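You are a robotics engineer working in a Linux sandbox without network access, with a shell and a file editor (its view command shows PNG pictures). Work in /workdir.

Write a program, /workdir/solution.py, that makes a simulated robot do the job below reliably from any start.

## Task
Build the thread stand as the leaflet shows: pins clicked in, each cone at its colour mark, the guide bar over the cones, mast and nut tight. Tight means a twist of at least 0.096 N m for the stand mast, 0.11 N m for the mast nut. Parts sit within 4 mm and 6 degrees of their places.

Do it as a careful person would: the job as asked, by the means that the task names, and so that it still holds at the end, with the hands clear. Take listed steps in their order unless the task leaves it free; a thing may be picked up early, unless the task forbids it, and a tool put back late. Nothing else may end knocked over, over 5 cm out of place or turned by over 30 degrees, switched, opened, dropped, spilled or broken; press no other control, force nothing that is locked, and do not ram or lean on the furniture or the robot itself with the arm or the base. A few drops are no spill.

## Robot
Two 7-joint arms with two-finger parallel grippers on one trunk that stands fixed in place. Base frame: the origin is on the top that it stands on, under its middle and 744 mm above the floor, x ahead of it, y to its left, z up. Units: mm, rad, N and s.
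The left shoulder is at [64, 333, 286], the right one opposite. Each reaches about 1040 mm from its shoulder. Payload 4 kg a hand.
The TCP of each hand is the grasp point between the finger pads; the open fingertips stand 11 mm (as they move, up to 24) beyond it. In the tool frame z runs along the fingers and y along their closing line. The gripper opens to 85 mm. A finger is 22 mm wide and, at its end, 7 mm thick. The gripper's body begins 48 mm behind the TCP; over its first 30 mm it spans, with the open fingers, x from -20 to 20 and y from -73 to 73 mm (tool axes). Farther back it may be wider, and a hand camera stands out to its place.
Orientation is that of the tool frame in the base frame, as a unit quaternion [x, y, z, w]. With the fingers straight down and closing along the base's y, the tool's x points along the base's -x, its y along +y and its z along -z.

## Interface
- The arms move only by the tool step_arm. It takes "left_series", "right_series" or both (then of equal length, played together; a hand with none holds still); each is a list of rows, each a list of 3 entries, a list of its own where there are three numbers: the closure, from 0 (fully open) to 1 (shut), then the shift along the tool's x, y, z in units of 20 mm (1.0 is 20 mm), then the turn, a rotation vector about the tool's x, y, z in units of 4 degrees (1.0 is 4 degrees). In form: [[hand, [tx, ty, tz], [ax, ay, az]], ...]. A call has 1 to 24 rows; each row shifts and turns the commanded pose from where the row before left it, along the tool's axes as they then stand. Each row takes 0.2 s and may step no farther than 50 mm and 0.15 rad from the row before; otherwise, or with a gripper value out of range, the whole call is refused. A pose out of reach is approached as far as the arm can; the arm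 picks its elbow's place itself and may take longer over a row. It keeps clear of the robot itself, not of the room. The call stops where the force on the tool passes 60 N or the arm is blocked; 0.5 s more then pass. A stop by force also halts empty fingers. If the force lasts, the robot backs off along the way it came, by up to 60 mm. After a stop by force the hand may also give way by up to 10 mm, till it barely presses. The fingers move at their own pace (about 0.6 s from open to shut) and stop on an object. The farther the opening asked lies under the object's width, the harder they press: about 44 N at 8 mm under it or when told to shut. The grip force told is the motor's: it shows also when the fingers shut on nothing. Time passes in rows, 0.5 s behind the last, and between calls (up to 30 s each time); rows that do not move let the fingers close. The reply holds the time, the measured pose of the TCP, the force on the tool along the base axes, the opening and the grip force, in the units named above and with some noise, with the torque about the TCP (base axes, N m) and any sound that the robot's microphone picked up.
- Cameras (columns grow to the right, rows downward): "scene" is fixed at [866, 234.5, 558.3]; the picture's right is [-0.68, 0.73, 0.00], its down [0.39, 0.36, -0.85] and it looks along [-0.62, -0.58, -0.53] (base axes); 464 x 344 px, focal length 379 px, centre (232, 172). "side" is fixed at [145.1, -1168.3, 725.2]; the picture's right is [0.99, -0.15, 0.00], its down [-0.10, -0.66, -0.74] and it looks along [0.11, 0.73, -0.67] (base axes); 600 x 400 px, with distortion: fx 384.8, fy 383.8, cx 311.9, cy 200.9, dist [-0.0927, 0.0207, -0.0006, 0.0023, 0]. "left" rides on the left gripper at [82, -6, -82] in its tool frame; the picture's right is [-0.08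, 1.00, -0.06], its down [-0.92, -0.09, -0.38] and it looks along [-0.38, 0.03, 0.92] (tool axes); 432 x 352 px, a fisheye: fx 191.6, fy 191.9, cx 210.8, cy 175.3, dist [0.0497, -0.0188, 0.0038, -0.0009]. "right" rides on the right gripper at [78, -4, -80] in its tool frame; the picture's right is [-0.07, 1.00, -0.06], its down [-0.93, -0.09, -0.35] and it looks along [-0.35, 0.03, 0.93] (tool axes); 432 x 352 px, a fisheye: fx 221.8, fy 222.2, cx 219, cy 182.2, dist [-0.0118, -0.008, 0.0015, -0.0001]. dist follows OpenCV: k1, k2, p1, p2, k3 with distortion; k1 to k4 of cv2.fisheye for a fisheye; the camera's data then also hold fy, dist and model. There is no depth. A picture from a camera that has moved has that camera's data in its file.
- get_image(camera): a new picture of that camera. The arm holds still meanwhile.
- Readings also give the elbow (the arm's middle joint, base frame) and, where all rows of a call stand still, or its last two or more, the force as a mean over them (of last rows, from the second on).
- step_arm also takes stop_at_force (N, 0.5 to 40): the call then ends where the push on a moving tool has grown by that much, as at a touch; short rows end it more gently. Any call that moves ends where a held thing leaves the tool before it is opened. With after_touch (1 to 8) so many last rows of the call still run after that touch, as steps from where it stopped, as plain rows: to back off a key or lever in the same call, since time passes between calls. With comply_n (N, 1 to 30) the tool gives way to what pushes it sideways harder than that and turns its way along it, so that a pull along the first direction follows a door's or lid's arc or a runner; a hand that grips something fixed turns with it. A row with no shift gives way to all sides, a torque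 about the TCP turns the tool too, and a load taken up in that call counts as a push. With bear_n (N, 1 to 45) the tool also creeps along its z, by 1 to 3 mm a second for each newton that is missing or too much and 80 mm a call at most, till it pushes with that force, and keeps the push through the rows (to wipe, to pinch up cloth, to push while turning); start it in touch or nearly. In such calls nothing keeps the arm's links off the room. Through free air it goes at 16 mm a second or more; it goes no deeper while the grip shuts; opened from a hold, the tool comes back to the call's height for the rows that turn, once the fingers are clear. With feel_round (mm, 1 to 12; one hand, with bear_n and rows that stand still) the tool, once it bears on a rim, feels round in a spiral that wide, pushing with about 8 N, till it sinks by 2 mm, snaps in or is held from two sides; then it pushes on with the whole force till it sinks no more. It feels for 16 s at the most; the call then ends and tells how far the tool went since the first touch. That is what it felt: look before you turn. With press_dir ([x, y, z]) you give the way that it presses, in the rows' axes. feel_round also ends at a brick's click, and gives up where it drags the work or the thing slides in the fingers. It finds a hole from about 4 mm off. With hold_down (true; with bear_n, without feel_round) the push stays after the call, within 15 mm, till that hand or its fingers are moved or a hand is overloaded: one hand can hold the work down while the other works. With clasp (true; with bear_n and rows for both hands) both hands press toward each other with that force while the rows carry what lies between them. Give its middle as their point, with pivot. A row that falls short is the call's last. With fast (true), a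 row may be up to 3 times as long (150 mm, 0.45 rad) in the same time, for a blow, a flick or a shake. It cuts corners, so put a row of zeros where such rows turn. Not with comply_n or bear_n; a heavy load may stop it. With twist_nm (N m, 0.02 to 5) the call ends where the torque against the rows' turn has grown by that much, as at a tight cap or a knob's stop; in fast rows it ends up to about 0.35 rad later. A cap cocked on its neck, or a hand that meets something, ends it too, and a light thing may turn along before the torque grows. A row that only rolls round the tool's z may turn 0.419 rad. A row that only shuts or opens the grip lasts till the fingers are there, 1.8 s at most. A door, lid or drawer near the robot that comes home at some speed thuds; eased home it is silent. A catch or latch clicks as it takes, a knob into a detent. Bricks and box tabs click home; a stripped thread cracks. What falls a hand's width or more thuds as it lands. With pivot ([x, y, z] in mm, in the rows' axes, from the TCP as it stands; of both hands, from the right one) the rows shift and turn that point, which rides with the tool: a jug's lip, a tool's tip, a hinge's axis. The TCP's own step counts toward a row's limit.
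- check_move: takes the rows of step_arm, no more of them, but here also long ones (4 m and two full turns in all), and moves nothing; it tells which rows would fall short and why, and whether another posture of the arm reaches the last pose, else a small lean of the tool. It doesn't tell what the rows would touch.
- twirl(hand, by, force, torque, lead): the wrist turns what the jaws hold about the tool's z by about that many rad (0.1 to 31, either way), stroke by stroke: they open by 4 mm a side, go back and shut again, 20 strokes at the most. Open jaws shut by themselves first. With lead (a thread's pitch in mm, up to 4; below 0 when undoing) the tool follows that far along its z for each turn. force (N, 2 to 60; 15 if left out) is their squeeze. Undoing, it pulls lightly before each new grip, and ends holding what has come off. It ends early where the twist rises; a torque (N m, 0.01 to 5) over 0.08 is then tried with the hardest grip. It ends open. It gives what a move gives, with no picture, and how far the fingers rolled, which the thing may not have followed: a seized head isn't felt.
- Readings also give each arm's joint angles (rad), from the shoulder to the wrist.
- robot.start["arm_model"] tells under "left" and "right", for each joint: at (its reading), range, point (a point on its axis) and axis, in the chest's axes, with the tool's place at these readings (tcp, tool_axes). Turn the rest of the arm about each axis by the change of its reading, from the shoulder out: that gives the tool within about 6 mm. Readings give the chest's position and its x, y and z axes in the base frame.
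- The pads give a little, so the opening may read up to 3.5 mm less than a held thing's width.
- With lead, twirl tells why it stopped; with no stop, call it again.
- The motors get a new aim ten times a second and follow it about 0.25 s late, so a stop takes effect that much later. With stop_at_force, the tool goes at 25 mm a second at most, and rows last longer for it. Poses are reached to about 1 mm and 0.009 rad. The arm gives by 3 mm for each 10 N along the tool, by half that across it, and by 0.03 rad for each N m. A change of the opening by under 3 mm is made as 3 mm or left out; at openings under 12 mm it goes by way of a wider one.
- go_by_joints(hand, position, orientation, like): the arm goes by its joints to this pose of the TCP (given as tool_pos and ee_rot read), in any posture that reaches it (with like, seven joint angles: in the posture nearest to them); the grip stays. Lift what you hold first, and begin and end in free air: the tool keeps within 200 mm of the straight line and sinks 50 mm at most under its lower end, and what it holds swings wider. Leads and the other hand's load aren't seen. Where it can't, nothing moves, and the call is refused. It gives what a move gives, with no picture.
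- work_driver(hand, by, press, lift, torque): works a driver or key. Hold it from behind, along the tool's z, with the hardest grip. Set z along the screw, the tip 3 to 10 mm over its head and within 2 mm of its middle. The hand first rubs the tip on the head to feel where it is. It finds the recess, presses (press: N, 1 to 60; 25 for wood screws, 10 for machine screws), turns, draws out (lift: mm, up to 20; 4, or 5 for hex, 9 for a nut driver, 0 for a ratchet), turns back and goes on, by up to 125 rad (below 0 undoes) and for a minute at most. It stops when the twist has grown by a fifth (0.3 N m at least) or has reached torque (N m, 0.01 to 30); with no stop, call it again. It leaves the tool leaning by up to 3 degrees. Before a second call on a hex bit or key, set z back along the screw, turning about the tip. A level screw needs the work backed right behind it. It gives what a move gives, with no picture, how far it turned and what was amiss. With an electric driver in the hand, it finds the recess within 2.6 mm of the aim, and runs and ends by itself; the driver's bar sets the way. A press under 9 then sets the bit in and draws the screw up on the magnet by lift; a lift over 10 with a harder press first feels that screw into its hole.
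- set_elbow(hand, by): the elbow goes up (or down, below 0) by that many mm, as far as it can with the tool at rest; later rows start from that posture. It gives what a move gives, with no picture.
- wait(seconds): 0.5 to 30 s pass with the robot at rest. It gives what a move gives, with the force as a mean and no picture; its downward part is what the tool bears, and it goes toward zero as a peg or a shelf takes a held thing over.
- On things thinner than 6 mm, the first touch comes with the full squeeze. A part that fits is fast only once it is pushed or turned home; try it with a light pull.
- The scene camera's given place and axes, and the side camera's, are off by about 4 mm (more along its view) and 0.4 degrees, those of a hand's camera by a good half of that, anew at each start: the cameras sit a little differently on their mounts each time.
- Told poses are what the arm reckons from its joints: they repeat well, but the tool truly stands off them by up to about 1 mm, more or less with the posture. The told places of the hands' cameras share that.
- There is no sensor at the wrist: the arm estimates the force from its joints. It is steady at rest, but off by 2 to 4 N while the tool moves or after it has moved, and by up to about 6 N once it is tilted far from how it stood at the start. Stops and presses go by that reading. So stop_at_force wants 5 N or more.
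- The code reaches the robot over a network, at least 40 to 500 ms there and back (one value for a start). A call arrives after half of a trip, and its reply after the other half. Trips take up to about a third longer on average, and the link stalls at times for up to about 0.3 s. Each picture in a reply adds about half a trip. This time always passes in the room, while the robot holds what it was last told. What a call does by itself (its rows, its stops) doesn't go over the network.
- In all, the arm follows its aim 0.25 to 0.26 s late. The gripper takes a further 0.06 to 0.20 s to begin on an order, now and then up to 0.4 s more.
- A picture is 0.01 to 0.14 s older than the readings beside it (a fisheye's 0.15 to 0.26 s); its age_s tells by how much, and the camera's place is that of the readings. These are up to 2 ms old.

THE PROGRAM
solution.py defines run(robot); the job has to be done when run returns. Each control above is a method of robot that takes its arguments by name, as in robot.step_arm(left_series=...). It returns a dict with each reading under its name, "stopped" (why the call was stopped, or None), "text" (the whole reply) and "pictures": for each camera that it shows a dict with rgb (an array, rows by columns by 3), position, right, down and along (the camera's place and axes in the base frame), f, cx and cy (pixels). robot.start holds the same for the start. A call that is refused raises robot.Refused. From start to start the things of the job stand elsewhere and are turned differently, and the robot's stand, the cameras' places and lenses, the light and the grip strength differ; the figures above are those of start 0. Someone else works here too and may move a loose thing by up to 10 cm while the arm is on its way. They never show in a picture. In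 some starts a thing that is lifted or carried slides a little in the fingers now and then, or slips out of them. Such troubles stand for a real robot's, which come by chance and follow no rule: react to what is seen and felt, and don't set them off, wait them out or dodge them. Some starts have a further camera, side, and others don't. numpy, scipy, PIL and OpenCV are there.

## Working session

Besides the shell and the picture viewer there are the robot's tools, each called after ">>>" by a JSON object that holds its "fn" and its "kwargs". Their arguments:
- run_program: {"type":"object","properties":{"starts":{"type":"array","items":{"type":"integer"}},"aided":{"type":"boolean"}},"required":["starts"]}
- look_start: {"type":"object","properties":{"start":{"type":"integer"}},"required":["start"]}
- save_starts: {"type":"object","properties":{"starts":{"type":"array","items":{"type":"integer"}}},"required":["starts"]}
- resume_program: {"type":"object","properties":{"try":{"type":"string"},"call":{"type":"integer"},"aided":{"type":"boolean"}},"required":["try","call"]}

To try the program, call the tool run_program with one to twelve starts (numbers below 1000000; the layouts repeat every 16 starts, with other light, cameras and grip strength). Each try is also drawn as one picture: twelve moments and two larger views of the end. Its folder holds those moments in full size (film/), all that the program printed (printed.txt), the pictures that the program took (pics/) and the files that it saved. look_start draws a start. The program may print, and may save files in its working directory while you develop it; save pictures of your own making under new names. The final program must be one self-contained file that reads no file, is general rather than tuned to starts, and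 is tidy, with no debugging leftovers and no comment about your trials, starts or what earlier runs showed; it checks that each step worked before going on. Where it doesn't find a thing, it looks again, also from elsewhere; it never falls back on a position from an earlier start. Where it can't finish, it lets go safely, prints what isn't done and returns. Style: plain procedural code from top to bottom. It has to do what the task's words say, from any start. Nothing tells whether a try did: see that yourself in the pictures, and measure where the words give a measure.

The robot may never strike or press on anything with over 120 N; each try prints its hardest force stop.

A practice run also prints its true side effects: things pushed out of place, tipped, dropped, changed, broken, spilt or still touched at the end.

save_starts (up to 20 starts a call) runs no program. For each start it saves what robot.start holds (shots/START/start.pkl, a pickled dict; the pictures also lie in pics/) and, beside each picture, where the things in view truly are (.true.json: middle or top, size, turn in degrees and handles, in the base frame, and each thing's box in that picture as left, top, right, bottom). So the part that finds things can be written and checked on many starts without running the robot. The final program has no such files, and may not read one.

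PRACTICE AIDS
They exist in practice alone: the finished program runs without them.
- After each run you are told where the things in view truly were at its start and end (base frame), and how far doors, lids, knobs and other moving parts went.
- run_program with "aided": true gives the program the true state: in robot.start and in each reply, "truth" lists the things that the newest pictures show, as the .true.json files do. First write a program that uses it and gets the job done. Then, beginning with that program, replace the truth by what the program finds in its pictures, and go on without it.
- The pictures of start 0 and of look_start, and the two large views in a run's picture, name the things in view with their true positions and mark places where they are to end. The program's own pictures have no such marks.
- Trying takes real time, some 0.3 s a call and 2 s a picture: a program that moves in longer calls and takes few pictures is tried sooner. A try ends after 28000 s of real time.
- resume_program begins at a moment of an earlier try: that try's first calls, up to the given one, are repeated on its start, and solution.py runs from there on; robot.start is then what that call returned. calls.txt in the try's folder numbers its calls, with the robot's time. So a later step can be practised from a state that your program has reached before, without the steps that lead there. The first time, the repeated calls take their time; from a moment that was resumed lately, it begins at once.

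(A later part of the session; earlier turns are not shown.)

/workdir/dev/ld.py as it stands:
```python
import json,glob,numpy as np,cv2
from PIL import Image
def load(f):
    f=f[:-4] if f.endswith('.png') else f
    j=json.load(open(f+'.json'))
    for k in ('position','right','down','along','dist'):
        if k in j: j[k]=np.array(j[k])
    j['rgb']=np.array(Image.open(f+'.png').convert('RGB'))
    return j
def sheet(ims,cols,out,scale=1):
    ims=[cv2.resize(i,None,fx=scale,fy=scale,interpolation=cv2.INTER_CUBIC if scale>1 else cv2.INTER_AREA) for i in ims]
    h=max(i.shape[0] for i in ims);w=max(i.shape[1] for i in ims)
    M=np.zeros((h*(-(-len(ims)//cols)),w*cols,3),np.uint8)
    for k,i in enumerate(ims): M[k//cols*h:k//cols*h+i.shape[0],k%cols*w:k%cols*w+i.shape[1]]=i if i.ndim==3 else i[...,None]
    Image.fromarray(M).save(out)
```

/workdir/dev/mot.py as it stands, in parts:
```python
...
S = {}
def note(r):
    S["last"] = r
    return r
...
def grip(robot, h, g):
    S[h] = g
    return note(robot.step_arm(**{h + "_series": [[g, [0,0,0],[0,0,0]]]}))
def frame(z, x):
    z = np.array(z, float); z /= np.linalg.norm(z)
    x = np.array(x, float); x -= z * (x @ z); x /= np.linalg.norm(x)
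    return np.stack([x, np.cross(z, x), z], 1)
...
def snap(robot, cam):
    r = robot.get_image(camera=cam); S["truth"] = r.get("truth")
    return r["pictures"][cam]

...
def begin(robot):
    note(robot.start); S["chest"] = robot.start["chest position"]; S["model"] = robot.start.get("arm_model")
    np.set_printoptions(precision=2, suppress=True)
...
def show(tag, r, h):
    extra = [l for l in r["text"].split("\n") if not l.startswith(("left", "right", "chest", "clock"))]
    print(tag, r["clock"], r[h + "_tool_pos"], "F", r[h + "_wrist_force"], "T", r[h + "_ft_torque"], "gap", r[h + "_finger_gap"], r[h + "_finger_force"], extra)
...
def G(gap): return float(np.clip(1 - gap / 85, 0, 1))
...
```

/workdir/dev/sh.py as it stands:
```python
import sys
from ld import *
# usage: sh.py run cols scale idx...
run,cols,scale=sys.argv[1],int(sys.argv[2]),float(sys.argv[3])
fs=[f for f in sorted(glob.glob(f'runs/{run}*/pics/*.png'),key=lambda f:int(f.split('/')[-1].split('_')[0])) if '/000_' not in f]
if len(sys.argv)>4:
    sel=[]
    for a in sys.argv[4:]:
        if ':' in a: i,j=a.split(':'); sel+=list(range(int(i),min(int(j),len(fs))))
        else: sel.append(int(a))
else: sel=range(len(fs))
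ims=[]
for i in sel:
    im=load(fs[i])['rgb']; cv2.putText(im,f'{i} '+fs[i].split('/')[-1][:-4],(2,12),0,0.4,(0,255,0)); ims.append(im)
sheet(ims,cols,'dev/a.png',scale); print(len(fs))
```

>>> {"fn": "run_program", "kwargs": {"starts": [9], "aided": true}}

```text
start 9: the program ran to its end; ended at 232 s after 40 calls; force stops 0; side effects: none; picture: runs/006_start9/film.png
truly, at the start (base frame, mm): thread stand base middle [303.0, -620.0, 9.0], turned 85.0 degrees; felt pad middle [380.0, -956.0, 3.0], turned -87.0 degrees; cone holder middle [320.0, -1001.0, 19.0], turned 78.0 degrees; blue thread cone middle [427.0, -249.0, 46.0], turned 50.0 degrees; felt pad middle [375.0, -872.0, 3.0], turned -87.0 degrees; cone holder middle [283.0, -951.0, 19.0], turned -69.0 degrees; white thread cone middle [439.0, -313.0, 46.0], turned 97.0 degrees; felt pad middle [459.0, -951.0, 3.0], turned -87.0 degrees; cone holder middle [292.0, -896.0, 19.0], turned 160.0 degrees; red thread cone middle [364.0, -306.0, 46.0], turned -146.0 degrees; felt pad middle [455.0, -868.0, 3.0], turned -87.0 degrees; cone holder middle [314.0, -828.0, 19.0], turned 139.0 degrees; yellow thread cone middle [338.0, -228.0, 46.0], turned -24.0 degrees; thread guide bar middle [345.0, -155.0, 10.0], turned 170.0 degrees; spool pin middle [271.0, -1018.0, 43.0], turned 55.0 degrees; spool pin middle [247.0, -951.0, 43.0], turned 40.0 degrees
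truly, at the end (base frame, mm): thread stand base middle [305.0, -621.0, 9.0], turned 84.0 degrees; felt pad middle [380.0, -956.0, 3.0], turned -87.0 degrees; cone holder middle [320.0, -1001.0, 19.0], turned 78.0 degrees; blue thread cone middle [427.0, -249.0, 46.0], turned 50.0 degrees; felt pad middle [375.0, -872.0, 3.0], turned -87.0 degrees; cone holder middle [283.0, -951.0, 19.0], turned -69.0 degrees; white thread cone middle [439.0, -313.0, 46.0], turned 97.0 degrees; felt pad middle [459.0, -951.0, 3.0], turned -87.0 degrees; cone holder middle [292.0, -896.0, 19.0], turned 160.0 degrees; red thread cone middle [364.0, -306.0, 46.0], turned -146.0 degrees; felt pad middle [455.0, -868.0, 3.0], turned -87.0 degrees; cone holder middle [314.0, -828.0, 19.0], turned 139.0 degrees; yellow thread cone middle [338.0, -228.0, 46.0], turned -24.0 degrees; thread guide bar middle [345.0, -155.0, 10.0], turned 170.0 degrees; spool pin middle [271.0, -1018.0, 43.0], turned 55.0 degrees; spool pin middle [292.0, -740.0, 41.0], turned -45.0 degrees
at 10.6 [264.2, -315.3, 161.6] F [0.7, 2.7, 1.3] T [-0.33, 0.01, 0.02] gap 39.6 0.1 []
grip 11.9 [264.4, -315.4, 161.7] F [0.7, 2.9, 1.2] T [-0.34, 0.02, 0.03] gap 14.8 31.2 []
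up 14.1 [263.9, -315.4, 281.3] F [0.2, 1.4, -1.6] T [-0.04, -0.06, -0.08] gap 14.8 31.1 []
over 19.3 [302.8, -619.2, 194.4] F [-0.8, 1.3, 0.1] T [-0.08, -0.1, 0.17] gap 14.8 31.3 []
feel 37.6 [303.4, -621.4, 180.2] F [4.5, 5.8, 5.8] T [0.19, -0.1, -0.09] gap 14.8 31.4 ['the right tool went since the first touch: [0.2, -1.6, -0.3]']
twirl 102.4 [304.7, -621.7, 178.0] F [-0.8, 2.1, -0.4] T [-0.04, -0.22, 0.01] gap 22.9 0.0 ['fingers rolled: 16.755', 'strokes: 6']
[0.054, 0.841, 1.609, 1.951, -0.871, 1.347, -3.061]
twirl 178.1 [305.0, -621.3, 175.4] F [1.9, 0.9, 1.2] T [0.02, 0.33, -0.05] gap 22.9 0.2 ['fingers rolled: 13.247', 'strokes: 7', 'stopped: the twist at the wrist rose to the torque asked for']
[-0.34, 0.389, 0.723, 1.936, -0.325, 0.944, -0.503]
grip 193.1 [247.5, -951.1, 84.7] F [-0.3, 0.5, 2.2] T [-0.09, -0.03, 0.01] gap 10.8 37.5 []
up 195.2 [247.4, -951.1, 204.2] F [-1.9, 2.2, 1.9] T [-0.18, -0.17, 0.01] gap 10.8 37.9 []
over 203.1 [291.6, -738.8, 100.1] F [-0.9, 2.0, 1.1] T [-0.17, -0.21, 0.0] gap 10.8 37.8 []
feel 221.1 [292.1, -740.5, 84.7] F [1.0, 1.8, 10.1] T [-0.41, -0.02, -0.01] gap 10.8 37.6 ['the right tool went since the first touch: [0.0, -0.4, -8.2]']
20 223.2 [292.6, -741.4, 84.4] F [-0.4, 3.0, 18.8] T [-0.28, 0.05, -0.1] gap 10.8 37.8 []
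30 225.3 [293.0, -742.7, 78.4] F [-2.0, 3.0, 27.3] T [-0.23, 0.02, -0.06] gap 10.8 37.9 []
45 227.4 [292.4, -741.7, 44.4] F [-1.4, 3.4, 21.0] T [-0.31, -0.13, 0.06] gap 10.8 38.1 ['heard: snap']
```

```bash
cd /workdir; d=$(ls -d runs/* | tail -1); cut -c1-600 $d/printed.txt | head -12; python3 dev/sh.py ${d:5:3} 5 0.9
```

```text
at 10.6 [264.2, -315.3, 161.6] F [0.7, 2.7, 1.3] T [-0.33, 0.01, 0.02] gap 39.6 0.1 []
grip 11.9 [264.4, -315.4, 161.7] F [0.7, 2.9, 1.2] T [-0.34, 0.02, 0.03] gap 14.8 31.2 []
up 14.1 [263.9, -315.4, 281.3] F [0.2, 1.4, -1.6] T [-0.04, -0.06, -0.08] gap 14.8 31.1 []
over 19.3 [302.8, -619.2, 194.4] F [-0.8, 1.3, 0.1] T [-0.08, -0.1, 0.17] gap 14.8 31.3 []
feel 37.6 [303.4, -621.4, 180.2] F [4.5, 5.8, 5.8] T [0.19, -0.1, -0.09] gap 14.8 31.4 ['the right tool went since the first touch: [0.2, -1.6, -0.3]']
twirl 102.4 [304.7, -621.7, 178.0] F [-0.8, 2.1, -0.4] T [-0.04, -0.22, 0.01] gap 22.9 0.0 ['fingers rolled: 16.755', 'strokes: 6']
[0.054, 0.841, 1.609, 1.951, -0.871, 1.347, -3.061]
twirl 178.1 [305.0, -621.3, 175.4] F [1.9, 0.9, 1.2] T [0.02, 0.33, -0.05] gap 22.9 0.2 ['fingers rolled: 13.247', 'strokes: 7', 'stopped: the twist at the wrist rose to the torque asked for']
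[-0.34, 0.389, 0.723, 1.936, -0.325, 0.944, -0.503]
grip 193.1 [247.5, -951.1, 84.7] F [-0.3, 0.5, 2.2] T [-0.09, -0.03, 0.01] gap 10.8 37.5 []
up 195.2 [247.4, -951.1, 204.2] F [-1.9, 2.2, 1.9] T [-0.18, -0.17, 0.01] gap 10.8 37.9 []
over 203.1 [291.6, -738.8, 100.1] F [-0.9, 2.0, 1.1] T [-0.17, -0.21, 0.0] gap 10.8 37.8 []
14
```

View /workdir/dev/a.png

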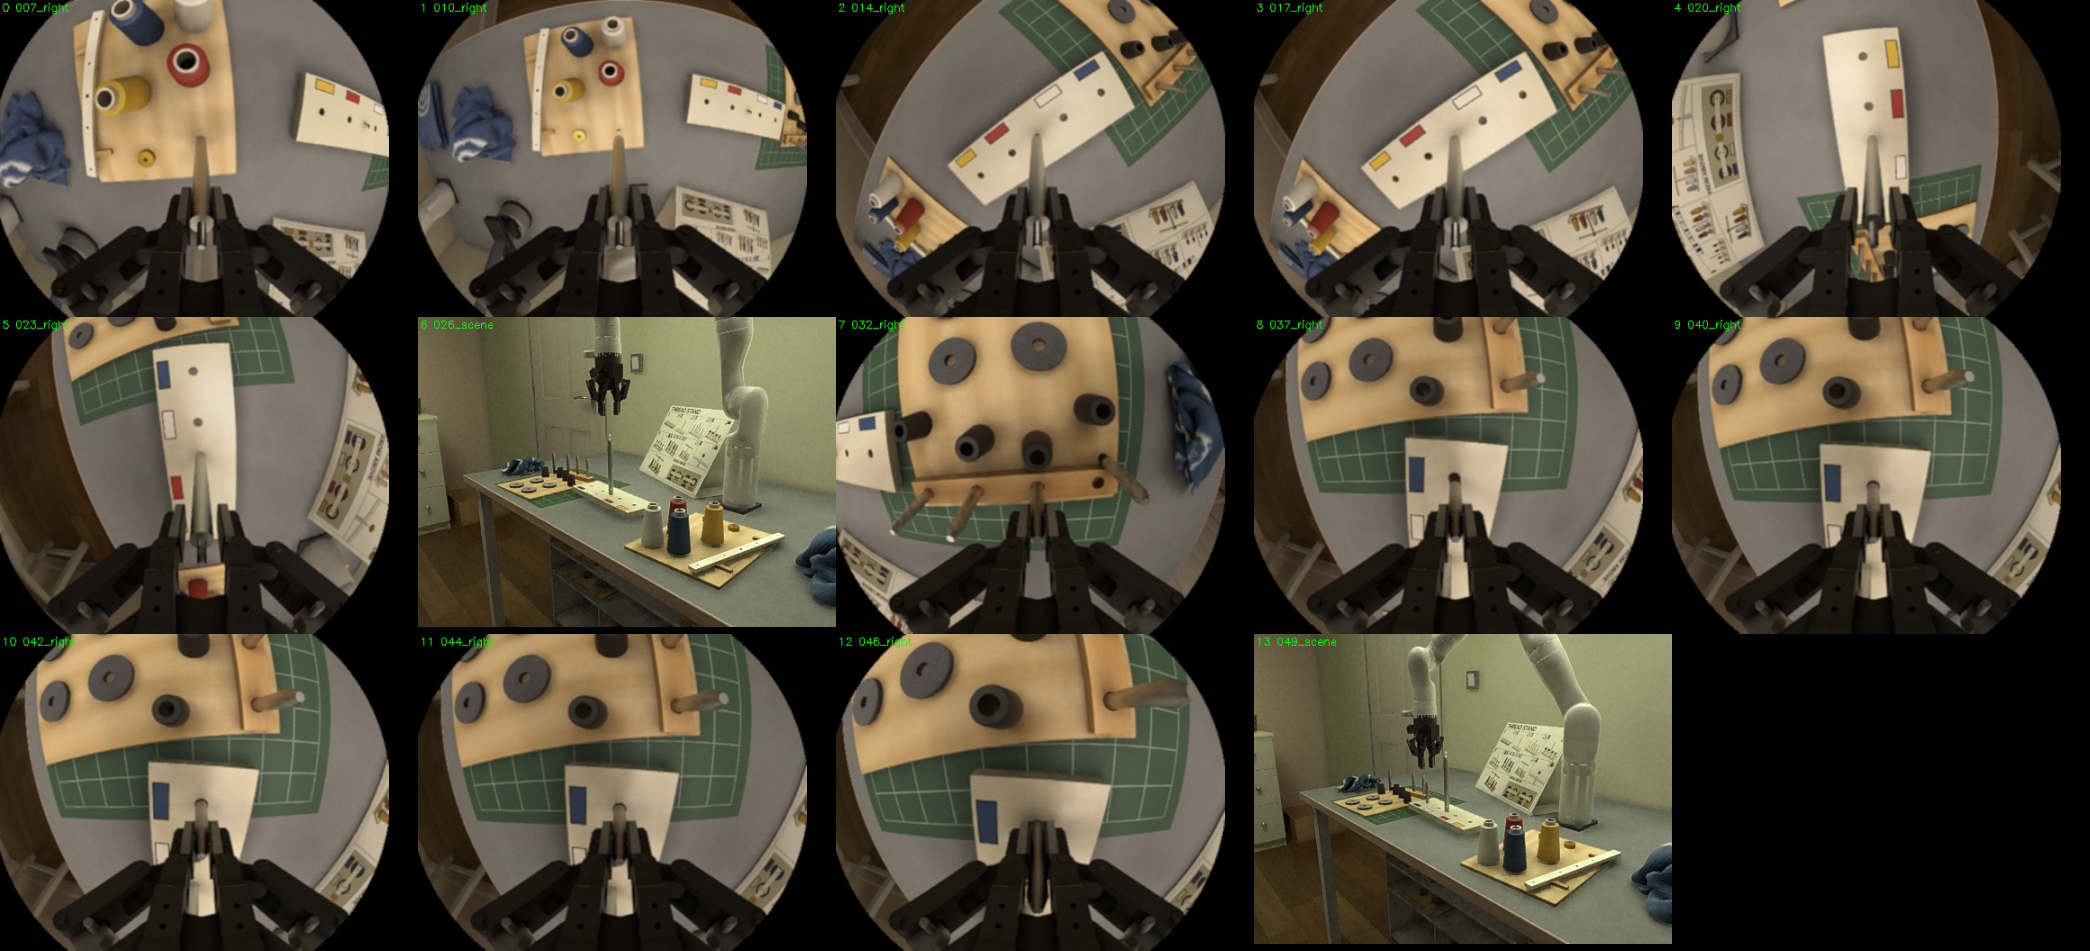

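```bash
cd /workdir; grep -n twirl runs/006*/calls.txt; cat > dev/e1.py <<'E'

def base(robot):
    snap(robot, "right"); t = S["truth"][0]; return t["centre"], t["yaw"]
def run(robot):
    begin(robot)
    h = "right"
    print("model" , S["model"] is not None)
    def roll(d, n):
        out = []
        for i in range(n):
            r = note(robot.step_arm(right_series=[[S[h], Z, [0,0,d/4]]] + [[S[h], Z, Z]] * 3))
            out.append(r[h+"_ft_torque"][2])
            if "heard" in r: out.append(r["heard"])
        return out
    S[h] = G(23)
    print("free", roll(-3, 5), roll(3, 5))
    grip(robot, h, 1)
    print("fwd", roll(2, 8), base(robot))
    print("back", roll(-3, 14), base(robot))
    print("fwd", roll(3, 16), base(robot))
    for t in (0.2, 0.3):
        r = note(robot.twirl(hand=h, by=0.6, force=30, torque=t)); show("twirl", r, h); print(base(robot))
E
cat dev/lib.py dev/mot.py dev/e1.py > solution.py
```

```text
14:14 102.4 s twirl
16:16 178.1 s twirl
```

>>> {"fn": "resume_program", "kwargs": {"try": "006_start9", "call": 16, "aided": true}}

```text
start 9: the program ran to its end; ended at 265 s after 56 calls; force stops 0; side effects: none; picture: runs/007_start9/film.png
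truly, at the start (base frame, mm): thread stand base middle [303.0, -620.0, 9.0], turned 85.0 degrees; felt pad middle [380.0, -956.0, 3.0], turned -87.0 degrees; cone holder middle [320.0, -1001.0, 19.0], turned 78.0 degrees; blue thread cone middle [427.0, -249.0, 46.0], turned 50.0 degrees; felt pad middle [375.0, -872.0, 3.0], turned -87.0 degrees; cone holder middle [283.0, -951.0, 19.0], turned -69.0 degrees; white thread cone middle [439.0, -313.0, 46.0], turned 97.0 degrees; felt pad middle [459.0, -951.0, 3.0], turned -87.0 degrees; cone holder middle [292.0, -896.0, 19.0], turned 160.0 degrees; red thread cone middle [364.0, -306.0, 46.0], turned -146.0 degrees; felt pad middle [455.0, -868.0, 3.0], turned -87.0 degrees; cone holder middle [314.0, -828.0, 19.0], turned 139.0 degrees; yellow thread cone middle [338.0, -228.0, 46.0], turned -24.0 degrees; thread guide bar middle [345.0, -155.0, 10.0], turned 170.0 degrees; spool pin middle [271.0, -1018.0, 43.0], turned 55.0 degrees; spool pin middle [247.0, -951.0, 43.0], turned 40.0 degrees
truly, at the end (base frame, mm): thread stand base middle [305.0, -621.0, 9.0], turned 84.0 degrees; felt pad middle [380.0, -956.0, 3.0], turned -87.0 degrees; cone holder middle [320.0, -1001.0, 19.0], turned 78.0 degrees; blue thread cone middle [427.0, -249.0, 46.0], turned 50.0 degrees; felt pad middle [375.0, -872.0, 3.0], turned -87.0 degrees; cone holder middle [283.0, -951.0, 19.0], turned -69.0 degrees; white thread cone middle [439.0, -313.0, 46.0], turned 97.0 degrees; felt pad middle [459.0, -951.0, 3.0], turned -87.0 degrees; cone holder middle [292.0, -896.0, 19.0], turned 160.0 degrees; red thread cone middle [364.0, -306.0, 46.0], turned -146.0 degrees; felt pad middle [455.0, -868.0, 3.0], turned -87.0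 degrees; cone holder middle [314.0, -828.0, 19.0], turned 139.0 degrees; yellow thread cone middle [338.0, -228.0, 46.0], turned -24.0 degrees; thread guide bar middle [345.0, -155.0, 10.0], turned 170.0 degrees; spool pin middle [271.0, -1018.0, 43.0], turned 55.0 degrees; spool pin middle [247.0, -951.0, 43.0], turned 40.0 degrees
model True
free [0.09, -0.19, -0.1, -0.01, -0.03] [-0.11, -0.01, 0.02, -0.01, -0.02]
fwd [0.21, 0.12, 0.12, 0.06, 0.25, 0.2, 0.21, 0.22] ([305.0, -621.0, 9.0], 84.0)
back [-0.16, -0.13, -0.14, -0.16, -0.08, -0.08, -0.05, -0.02, -0.02, -0.04, -0.05, -0.02, -0.03, 0.02] ([305.0, -621.0, 9.0], 84.0)
fwd [-0.05, -0.05, -0.01, 0.12, 0.07, -0.02, -0.02, 0.1, 0.17, 0.07, 0.09, 0.15, 0.2, 0.2, 0.2, 0.13] ([305.0, -621.0, 9.0], 84.0)
twirl 257.2 [304.7, -621.6, 175.5] F [0.1, 1.3, 1.3] T [-0.03, 0.03, 0.01] gap 22.3 0.0 ['fingers rolled: 0.593', 'strokes: 1']
([305.0, -621.0, 9.0], 84.0)
twirl 264.3 [303.9, -621.5, 175.6] F [-0.8, 1.4, -0.4] T [0.01, -0.17, -0.06] gap 22.3 0.0 ['fingers rolled: 0.593', 'strokes: 1']
([305.0, -621.0, 9.0], 84.0)
```

```bash
cd /workdir; mkdir -p src; cat > src/0_head.py <<'E'
"""Builds the thread stand: mast, pins, felt pads, cone holders, cones, guide bar and nut.

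The arm next to the stand's base does the work. Its hand camera finds each part by the part's
edges, watches it in the fingers and checks it in its place. Lengths are in mm.
"""
import cv2
import numpy as np
from scipy.spatial.transform import Rotation

UP = np.array([0.0, 0.0, 1.0])
ZERO = [0.0, 0.0, 0.0]


class Setback(Exception):
    """A step did not work."""


def unit(v):
    v = np.asarray(v, float)
    return v / (np.linalg.norm(v, axis=-1, keepdims=True) + 1e-12)


def rotation(vector):
    return Rotation.from_rotvec(vector).as_matrix()


def rotation_vector(matrix):
    return Rotation.from_matrix(matrix).as_rotvec()


def at_height(point, z):
    return np.array([point[0], point[1], z], float)


def apart(a, b):
    """The horizontal distance of two points."""
    return float(np.hypot(a[0] - b[0], a[1] - b[1]))
E
cat > src/3_arm.py <<'E'


# ---------------------------------------------------------------- the arm's reach and outline

WRIST_BACK = 309.5
JOINT_MARGIN = np.array([0.1, 0.1, 0.1, 0.012, 0.1, 0.08, 0.12])
JOINT_EASE = np.array([1, 1, 0.4, 1, 1, 1, 1])


def tool_axes(yaw, lean=0.0):
    """Fingers down and the camera toward yaw; the wrist leans away from the camera (degrees)."""
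    return Rotation.from_euler("ZY", [yaw, -lean], degrees=True).as_matrix() @ np.diag([1.0, -1, -1])


def forward(arm, joints):
    """The tool's place and axes, and a point and the axis of each joint."""
    model = arm["model"]
    turns = rotation(unit(model["axis"]) * (joints - model["at"])[:, None])
    axes, shift, points, lines = np.eye(3), arm["chest"], [], []
    for turn, point, line in zip(turns, model["point"], model["axis"]):
        points.append(axes @ point + shift)
        lines.append(axes @ line)
        shift = shift + axes @ (point - turn @ point)
        axes = axes @ turn
    return axes @ model["tcp"] + shift, axes @ model["tool_axes"].T, np.array(points), np.array(lines)


def solve_joints(arm, place, axes, joints):
    low, high = arm["model"]["range"].T + [JOINT_MARGIN, -JOINT_MARGIN]
    joints = np.clip(joints, low, high)
    for _ in range(40):
        tcp, now, points, lines = forward(arm, joints)
        error = np.r_[(place - tcp) / 300, rotation_vector(axes @ now.T)]
        if np.abs(error).max() < 5e-4:
            return joints
        jacobian = np.vstack([np.cross(lines, tcp - points).T / 300, lines.T])
        ease = JOINT_EASE
        for _ in range(2):
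            eased = jacobian * ease
            step = ease * (eased.T @ np.linalg.solve(eased @ eased.T + 1e-3 * np.eye(6), error))
            ease = ease * ~(((joints <= low) & (step < 0)) | ((joints >= high) & (step > 0)))
        joints = np.clip(joints + step * min(1, 0.3 / (np.abs(step).max() + 1e-9)), low, high)
    return None


def posture(arm, place, axes):
    """Joint angles with the elbow up that reach a pose, or None."""
    wrist = place - WRIST_BACK * axes[:, 2] - arm["shoulder"]
    if not 240 < np.linalg.norm(wrist) < 725:
        return None
    sense = np.sign(arm["model"]["axis"][0][2])
    seed = np.array([sense * np.arctan2(wrist[1], wrist[0]), 0.4, 0, 1.8, 0, 0.94, 0])
    rest = forward(arm, seed)[1].T @ axes
    seed[6] = -sense * np.arctan2(rest[1, 0] - rest[0, 1], rest[0, 0] + rest[1, 1])
    joints = solve_joints(arm, place, axes, seed)
    if joints is None or abs(joints[2]) > 1.0 or abs(joints[4]) > 1.7 or joints[5] < 0.25:
        return None
    return joints


def tip_reach(gap):
    """How far the fingertips stand beyond the TCP at an opening."""
    return np.sqrt(57.15 ** 2 - (gap / 2 - 5.5) ** 2) - 32.9


def box_points(xs, ys, zs):
    grids = [np.linspace(a, b, int(abs(b - a) / 9) + 2) for a, b in (xs, ys, zs)]
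    return np.stack(np.meshgrid(*grids), -1).reshape(-1, 3)


def hand_points(gap):
    """Points that fill out the fingers, gripper, cameras and wrist, in the tool frame."""
    half, tip = gap / 2, tip_reach(gap)
    finger = np.vstack([box_points((-11, 11), (half, half + 7.5), (tip - 38, tip)),
                        box_points((-15, 15), (half, half + 28), (tip - 54, tip - 40)),
                        box_points((-15, 15), (half, half / 2 + 50), (tip - 72, tip - 58)),
                        box_points((-20, 20), (0, 64 + gap / 10), (-88, -52))])
    angle, back = np.meshgrid(np.arange(0, 6.28, 0.26), np.arange(-100, -330, -15))
    wrist = np.stack([39 * np.cos(angle), 39 * np.sin(angle), back], -1).reshape(-1, 3)
    return np.vstack([finger, finger * [1, -1, 1], wrist,
                      box_points((-58, -37), (-17, 17), (-118, -79)),
                      box_points((66, 102), (-19, 19), (-112, -76)),
                      box_points((38, 78), (-47, 47), (-170, -134))])


def clearance(points, posts):
    """The least distance of points from upright posts (x, y, radius, top)."""
    if not len(posts):
        return 999.0
    posts = np.asarray(posts, float)
    side = np.linalg.norm(points[:, None, :2] - posts[:, :2], axis=-1) - posts[:, 2]
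    return float(np.maximum(side, points[:, None, 2] - posts[:, 3]).min())


def own_clearance(arm, points, joints):
    """The least distance of points from the trunk, the arm's column and the upper arm."""
    x, y, z = arm["shoulder"]
    shoulder, elbow = forward(arm, joints)[2][[1, 3]]
    bone = elbow - shoulder
    nearest = shoulder + np.clip((points - shoulder) @ bone / (bone @ bone), 0, 1)[:, None] * bone
    return min(np.linalg.norm(points - nearest, axis=1).min() - 55,
               clearance(points, [(x, y, 48, z), (x, -y, 60, z + 60), (0, 0, 75, 140), (0, 0, 45, 2000)]))


def plan_column(arm, place, axes, top, gap):
    """Joint angles at height top from which the tool goes straight down to place, or None."""
    joints = posture(arm, place, axes)
    points = hand_points(gap) @ axes.T
    for z in np.linspace(place[2], max(top, place[2]), 4):
        if joints is not None:
            joints = solve_joints(arm, at_height(place, z), axes, joints)
        if joints is None or joints[3] < 0.25 or own_clearance(arm, points + at_height(place, z), joints) < 3:
            return None
    return joints


# ---------------------------------------------------------------- moving

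def new_arm(robot, hand):
    model = {key: np.array(value, float) for key, value in robot.start["arm_model"][hand].items()}
    chest = np.array(robot.start["chest position"], float)
    arm = {"robot": robot, "hand": hand, "model": model, "chest": chest, "sounds": [],
           "shoulder": chest + at_height(model["point"][0], model["point"][1][2]),
           "opening": 85.0, "mount": np.zeros(6)}
    take_reply(arm, robot.start)
    return arm


def take_reply(arm, reply, aim=None):
    """Keeps a reply's readings. Without a known aim, the next move starts from the pose read."""
    hand = arm["hand"]
    arm["place"] = np.array(reply[hand + "_tool_pos"], float)
    arm["axes"] = Rotation.from_quat(reply[hand + "_ee_rot"]).as_matrix()
    arm["joints"] = np.array(reply[hand + "_joint angles"], float)
    arm["force"] = np.array(reply[hand + "_wrist_force"], float)
    arm["gap"] = reply[hand + "_finger_gap"]
    arm["aim"] = aim if aim and not reply["stopped"] else (arm["place"], arm["axes"])
    if reply.get("heard"):
        arm["sounds"].append(str(reply["heard"]))
    trace(arm, reply)  # DEV
    return reply


def play(arm, rows, aim=None, **options):
    return take_reply(arm, arm["robot"].step_arm(**{arm["hand"] + "_series": rows}, **options), aim)


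def still_rows(arm, count):
    return [[1 - arm["opening"] / 85, ZERO, ZERO]] * count


def rows_to(arm, place, axes, step):
    start, start_axes = arm["aim"]
    turn = rotation_vector(start_axes.T @ axes)
    count = int(np.ceil(max(np.linalg.norm(place - start) / step, np.linalg.norm(turn) / 0.12, 1)))
    return [[1 - arm["opening"] / 85,
             ((place - start) @ start_axes @ rotation(turn * i / count) / count / 20).tolist(),
             (np.degrees(turn) / count / 4).tolist()] for i in range(count)]


def move(arm, place, axes=None, step=35.0, rest=0, **options):
    """Moves the tool in a straight line. Tells whether a force stopped it."""
    axes = arm["aim"][1] if axes is None else axes
    rows = rows_to(arm, place, axes, step) + still_rows(arm, rest)
    for first in range(0, len(rows), 24):
        if play(arm, rows[first:first + 24], (place, axes), **options)["stopped"]:
            return True
    return False


def set_opening(arm, opening):
    arm["opening"] = float(np.clip(opening, 0, 85))
    play(arm, still_rows(arm, 1), arm["aim"])


def swing(arm, place, axes, joints):
    reply = arm["robot"].go_by_joints(hand=arm["hand"], position=place.tolist(), like=joints.tolist(),
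                                      orientation=Rotation.from_matrix(axes).as_quat().tolist())
    take_reply(arm, reply, (place, axes))
E
cat > src/9_dev.py <<'E'


import pickle  # DEV
np.set_printoptions(precision=2, suppress=True, linewidth=200)
LOG = []
def log(*a):
    with open("log.txt", "a") as f: print(*a, file=f)
def trace(arm, r):
    if arm["robot"].__class__.__name__ == "Fake": return
    h = arm["hand"]
    extra = [l for l in r["text"].split("\n") if not l.startswith(("left", "right", "chest", "clock"))]
    log("   .", r["clock"], h[0], r[h + "_tool_pos"], "F", r[h + "_wrist_force"], "g", r[h + "_finger_gap"], r[h + "_finger_force"], "q", arm["joints"].round(1), *extra)
E
cat > dev/S.py <<'E'
import glob,pickle,json
for _f in sorted(glob.glob('/workdir/src/[0-9]*.py')): exec(compile(open(_f).read(),_f,'exec'))
from ld import *
def log(*a): pass
class Fake:
    def __init__(s,n): s.start=pickle.load(open(f'/workdir/shots/{n%16}/start.pkl','rb'))
def truth(n):
    T={}
    for f in glob.glob(f'/workdir/shots/{n}/pics/*.true.json'):
        for t in json.load(open(f))['things']: T[(t['name'],tuple(t['centre']))]=t
    return list(T.values())
E
cat > dev/t.py <<'E'
from S import *
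import time
for n in (15,0,2,4,12,9,10):
    b=[t for t in truth(n) if 'base' in t['name']][0]; s=b['size'][0]/330
    c=np.array(b['centre']);a=np.radians(b['yaw']);u=np.array([np.cos(a),np.sin(a),0]);c[2]=b['foot_top_z'][0]+21.5*s
    arm=new_arm(Fake(n),'left' if c[1]>0 else 'right')
    for name,z,gap in (('pad',7,58),('hold',30,36),('pin',60,22),('press',78,0)):
        out=[]
        for d in (-124.5,-50.4,50.4,124.5):
            res=None
            for lean in range(0,50,5):
                ok=[]
                for yaw in range(0,360,10):
                    R=tool_axes(yaw,lean);p=c+u*d*s+UP*z-R[:,2]*(tip_reach(gap)-(0 if name in('pad','press') else 10))
                    cl=clearance(hand_points(gap)@R.T+p,[(c[0],c[1],8,c[2]+193)])
                    if cl<8: continue
                    if plan_column(arm,p,R,330,gap) is not None: ok.append(yaw)
                if len(ok)>=2: res=(lean,ok[0],ok[-1],len(ok));break
            out.append(res)
        print(n,name,out)
E
time python3 dev/t.py
```

```text
15 pad [(10, 60, 180, 12), (35, 70, 140, 7), (30, 210, 220, 2), (25, 160, 250, 9)]
15 hold [(5, 80, 160, 9), (30, 140, 160, 3), (30, 210, 220, 2), (20, 190, 200, 2)]
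15 pin [(5, 40, 200, 17), (15, 140, 150, 2), (30, 210, 220, 2), (20, 180, 230, 6)]
15 press [(0, 0, 350, 36), (10, 130, 150, 3), (25, 220, 230, 2), (15, 180, 200, 3)]
0 pad [(10, 70, 180, 10), (30, 130, 140, 2), (25, 200, 210, 2), (15, 160, 250, 9)]
0 hold [(5, 110, 120, 2), (30, 130, 150, 3), (25, 200, 210, 2), (10, 190, 200, 2)]
0 pin [(5, 60, 190, 14), (15, 130, 140, 2), (15, 200, 210, 2), (10, 160, 250, 10)]
0 press [(0, 0, 350, 35), (10, 120, 140, 3), (15, 190, 210, 2), (5, 160, 250, 9)]
2 pad [(10, 70, 180, 10), (25, 130, 140, 2), (25, 210, 220, 2), (20, 160, 250, 9)]
2 hold [(5, 100, 150, 6), (25, 130, 140, 2), (25, 210, 220, 2), (15, 190, 220, 4)]
2 pin [(5, 60, 190, 14), (15, 130, 140, 2), (20, 200, 210, 2), (15, 170, 250, 9)]
2 press [(0, 0, 350, 36), (10, 130, 140, 2), (20, 190, 220, 4), (10, 170, 250, 8)]
4 pad [(10, 80, 200, 13), (35, 80, 150, 6), (25, 220, 230, 2), (15, 220, 230, 2)]
4 hold [(5, 100, 170, 8), (30, 150, 170, 3), (25, 220, 230, 2), (15, 210, 240, 4)]
4 pin [(5, 60, 210, 16), (15, 150, 160, 2), (20, 220, 230, 2), (15, 180, 260, 9)]
4 press [(0, 0, 350, 36), (10, 150, 160, 2), (15, 220, 230, 2), (10, 180, 260, 9)]
12 pad [(10, 80, 200, 12), (25, 150, 160, 2), (35, 220, 280, 6), (15, 210, 250, 5)]
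12 hold [(5, 110, 180, 8), (25, 150, 160, 2), (30, 210, 230, 3), (15, 200, 250, 6)]
12 pin [(5, 70, 220, 16), (15, 150, 160, 2), (20, 220, 230, 2), (15, 180, 270, 10)]
12 press [(0, 0, 350, 36), (10, 150, 160, 2), (20, 210, 230, 3), (10, 180, 270, 9)]
9 pad [(0, 0, 350, 36), (25, 30, 140, 2), (35, 210, 250, 2), (0, 0, 350, 36)]
9 hold [(0, 0, 350, 36), (25, 30, 140, 2), (30, 200, 210, 2), (0, 0, 350, 36)]
9 pin [(0, 0, 350, 36), (5, 40, 130, 4), (5, 220, 310, 4), (0, 0, 350, 36)]
9 press [(0, 0, 350, 36), (0, 50, 120, 8), (0, 230, 300, 8), (0, 0, 350, 36)]
10 pad [(0, 0, 350, 33), (25, 40, 150, 3), (40, 220, 240, 3), (20, 130, 200, 7)]
10 hold [(0, 0, 350, 33), (25, 40, 150, 3), (30, 200, 220, 3), (20, 130, 210, 7)]
10 pin [(0, 0, 350, 33), (5, 50, 130, 2), (20, 210, 220, 2), (15, 140, 190, 6)]
10 press [(0, 0, 350, 33), (0, 60, 130, 8), (15, 210, 220, 2), (15, 120, 220, 9)]
real	0m14.962s
user	0m14.940s
sys	0m0.075s
```

```bash
cd /workdir; sed -i 's/for lean in range(0,50,5)/for lean in range(0,-50,-5)/; s/for yaw in range(0,360,10)/for yaw in range(-180,180,10)/; s/\[(c\[0\],c\[1\],8,c\[2\]+193)\]/[(c[0],c[1],8,c[2]+193)]+[(*(c+u*e*s)[:2],6,c[2]+78) for e in (-124.5,-50.4,50.4,124.5) if e!=d]/; s/(15,0,2,4,12,9,10)/(15,0,12,9)/' dev/t.py; python3 dev/t.py
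```

```text
15 pad [(-10, -120, -30, 10), (-20, -90, -70, 3), None, (-25, 0, 70, 8)]
15 hold [(-5, -100, -20, 9), (-15, -50, -40, 2), None, (-20, 20, 40, 3)]
15 pin [(-5, -140, 20, 17), (-15, -90, -30, 5), (-25, 20, 30, 2), (-20, -10, 60, 8)]
15 press [(0, -180, 170, 36), (-10, -50, -30, 3), (-20, 10, 30, 3), (-15, 0, 50, 6)]
0 pad [(-10, -110, -30, 9), (-20, -90, -70, 3), None, (-15, 10, 70, 7)]
0 hold [(-5, -70, -40, 4), (-15, -60, -50, 2), (-25, 50, 60, 2), (-10, 10, 40, 4)]
0 pin [(-5, -120, 10, 14), (-15, -90, -40, 4), (-15, 20, 30, 2), (-10, -20, 70, 10)]
0 press [(0, -180, 170, 35), (-10, -50, -40, 2), (-15, 10, 60, 6), (-5, -20, 70, 10)]
12 pad [(-10, -100, -10, 10), (-20, -70, -50, 3), None, (-15, 30, 70, 5)]
12 hold [(-5, -70, 0, 8), (-20, -70, -40, 4), None, (-15, 20, 70, 6)]
12 pin [(-5, -110, 40, 16), (-15, -70, -20, 4), (-20, 40, 60, 3), (-15, 0, 90, 10)]
12 press [(0, -180, 170, 36), (-10, -30, -20, 2), (-15, 40, 60, 3), (-10, 0, 90, 10)]
9 pad [(0, -150, 140, 24), (-5, -140, -50, 2), (-20, 60, 70, 2), (0, -150, 140, 24)]
9 hold [(0, -160, 150, 28), (-5, -140, -50, 2), (-5, 40, 130, 2), (0, -160, 150, 28)]
9 pin [(0, -180, 170, 36), (-5, -140, -50, 2), (-5, 40, 130, 2), (0, -180, 170, 36)]
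9 press [(0, -180, 170, 36), (0, 50, 120, 8), (0, -130, -60, 8), (0, -180, 170, 36)]
```

```bash
cd /workdir; cat > dev/t2.py <<'E'
from S import *
for n,d in ((15,50.4),(12,50.4)):
    b=[t for t in truth(n) if 'base' in t['name']][0]; s=b['size'][0]/330
    c=np.array(b['centre']);a=np.radians(b['yaw']);u=np.array([np.cos(a),np.sin(a),0]);c[2]=b['foot_top_z'][0]+21.5*s
    arm=new_arm(Fake(n),'left' if c[1]>0 else 'right')
    z,gap=7,58
    for lean in (-35,-30,-25,-20,25,30,35,40,45):
        out=[]
        for az in range(0,100,10):
            R=tool_axes(az+(180 if lean>0 else 0),lean);p=c+u*d*s+UP*z-R[:,2]*tip_reach(gap)
            P=hand_points(gap)@R.T+p
            cl=clearance(P,[(c[0],c[1],8,c[2]+193)]);c2=clearance(P,[(*(c+u*124.5*s)[:2],6,c[2]+78)])
            w=np.linalg.norm(p-309.5*R[:,2]-arm['shoulder'])
            out.append('   near   ' if w<246 else f"{cl:3.0f},{c2:3.0f} {'ok' if plan_column(arm,p,R,330,gap) is not None else 'p-' if posture(arm,p,R) is None else 'c-'}")
        print(n,f'{lean:4}',*out)
E
python3 dev/t2.py
```

```text
15  -35   5, 11 ok   4,  2 ok   6, -3 ok  11, -4 ok  17, -5 ok  22, -5 ok  28, -4 ok    near       near       near   
15  -30   2,  9 ok   4,  0 ok   5, -4 ok  10, -5 ok  16, -5 ok    near       near       near       near       near   
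15  -25  -2,  3 ok   4, -1 ok    near       near       near       near       near       near       near       near   
15  -20    near       near       near       near       near       near       near       near       near       near   
15   25  -6,  3 c-  -3, -1 c-    near       near       near       near       near       near       near       near   
15   30   2,  9 ok   4,  0 ok   5, -4 ok  10, -5 ok   9, -5 ok    near       near       near       near       near   
15   35   5, 11 ok   4,  2 ok   6, -3 c-  11, -4 ok  10, -5 ok   7, -5 ok   7, -4 ok    near       near       near   
15   40   5, 13 ok   4,  5 ok   6, -3 ok  11, -3 ok  16, -5 ok  17, -6 ok  19, -4 ok  22, -2 ok    near       near   
15   45   5, 15 ok   4,  8 ok   7, -3 ok  12, -4 ok  18, -4 ok  24, -6 ok  29, -4 ok  34, -2 ok  36, -4 c-  36, -2 p-
12  -35  -7, 25 ok   0, 16 ok   6,  9 ok   5, -1 ok   8, -4 ok  14, -4 ok  20, -4 ok  25, -3 ok  31, -3 ok  36, -3 ok
12  -30  -7, 22 ok  -4, 14 ok   5,  4 ok   5, -2 ok   8, -4 ok  13, -4 ok  19, -4 ok  25, -2 ok  30, -1 ok    near   
12  -25  -6, 19 ok  -7, 10 ok   1,  2 ok   5, -1 ok   7, -4 ok  13, -4 ok  19, -3 ok  24,  2 ok    near       near   
12  -20  -7, 16 ok  -7,  4 ok  -2,  0 ok   4, -3 ok   7, -4 ok    near       near       near       near       near   
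12   25  -6, 19 ok  -7, 10 ok  -5,  2 ok   1, -1 ok   7, -4 ok  13, -4 ok   7, -3 ok   0,  2 ok    near       near   
12   30  -7, 22 ok  -4, 14 ok   5,  4 ok   5, -2 ok   8, -4 ok  13, -4 ok   7, -4 ok   1, -2 ok  -2, -1 ok    near   
12   35  -7, 25 ok   0, 16 ok   6,  9 ok   5, -1 ok   8, -4 ok  13, -4 ok   9, -4 ok   8, -3 ok   9, -3 ok  12, -3 ok
12   40  -5, 28 ok   4, 19 ok   6, 11 ok   5,  2 ok   9, -4 ok  14, -3 ok  17, -4 ok  19, -3 ok  21, -3 ok  24, -4 ok
12   45  -2, 31 ok   6, 21 ok   6, 13 ok   6,  5 ok   9, -4 ok  15, -4 ok  21, -4 ok  27, -3 ok  32, -3 ok  36, -4 ok
```

```bash
cd /workdir; cat > dev/e1.py <<'E'

def snap(arm):
    play(arm, still_rows(arm, 1), arm["aim"])
    return arm["robot"].get_image(camera=arm["hand"])["pictures"][arm["hand"]]
def goto(arm, p, R):
    q = posture(arm, p, R)
    if q is None: print("no posture", p); return False
    try: swing(arm, p, R, q)
    except arm["robot"].Refused as e: print("refused", p, e); return False
    return True
def run(robot):
    b = robot.start["truth"][0]
    c = np.array(b["centre"]); a = np.radians(b["yaw"]); u = np.array([np.cos(a), np.sin(a), 0]); out = np.cross(u, UP); oy = b["yaw"] - 90
    arms = [new_arm(robot, h) for h in ("left", "right")]
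    arms.sort(key=lambda a: -abs(a["place"][1]))
    for arm in arms:
        goto(arm, np.array([300, np.sign(arm["shoulder"][1]) * 420, 370.]), tool_axes(0)); snap(arm)
    arm = min(arms, key=lambda a: apart(a["shoulder"], c))
    def survey(spots):
        for o, al, z in spots:
            p = at_height(c + out * o + u * al, z); d = p - arm["shoulder"]; d[2] = 0
            R = tool_axes(np.degrees(np.arctan2(d[1], d[0])))
            r = np.clip(np.linalg.norm(d) - 80, 170, 640)
            if goto(arm, at_height(arm["shoulder"] + unit(d) * r, z), R): snap(arm)
    survey([(90, 250, 280), (90, 410, 280), (-40, 340, 280), (100, 0, 280)])
    for yaw, lean, o, z in ((150, 25, 20, 130), (90, 0, 80, 140), (0, -15, 20, 150), (0, -40, 0, 120), (-90, 0, 80, 140), (-150, 25, 20, 130)):
        if goto(arm, at_height(c + out * o, z), tool_axes(oy + yaw, lean)): snap(arm)
    move(arm, at_height(arm["place"], 230))
    survey([(90, -240, 210), (90, -410, 210), (-30, -330, 210)])
E
cat src/*.py dev/e1.py > solution.py
```

```text
(no output)
```

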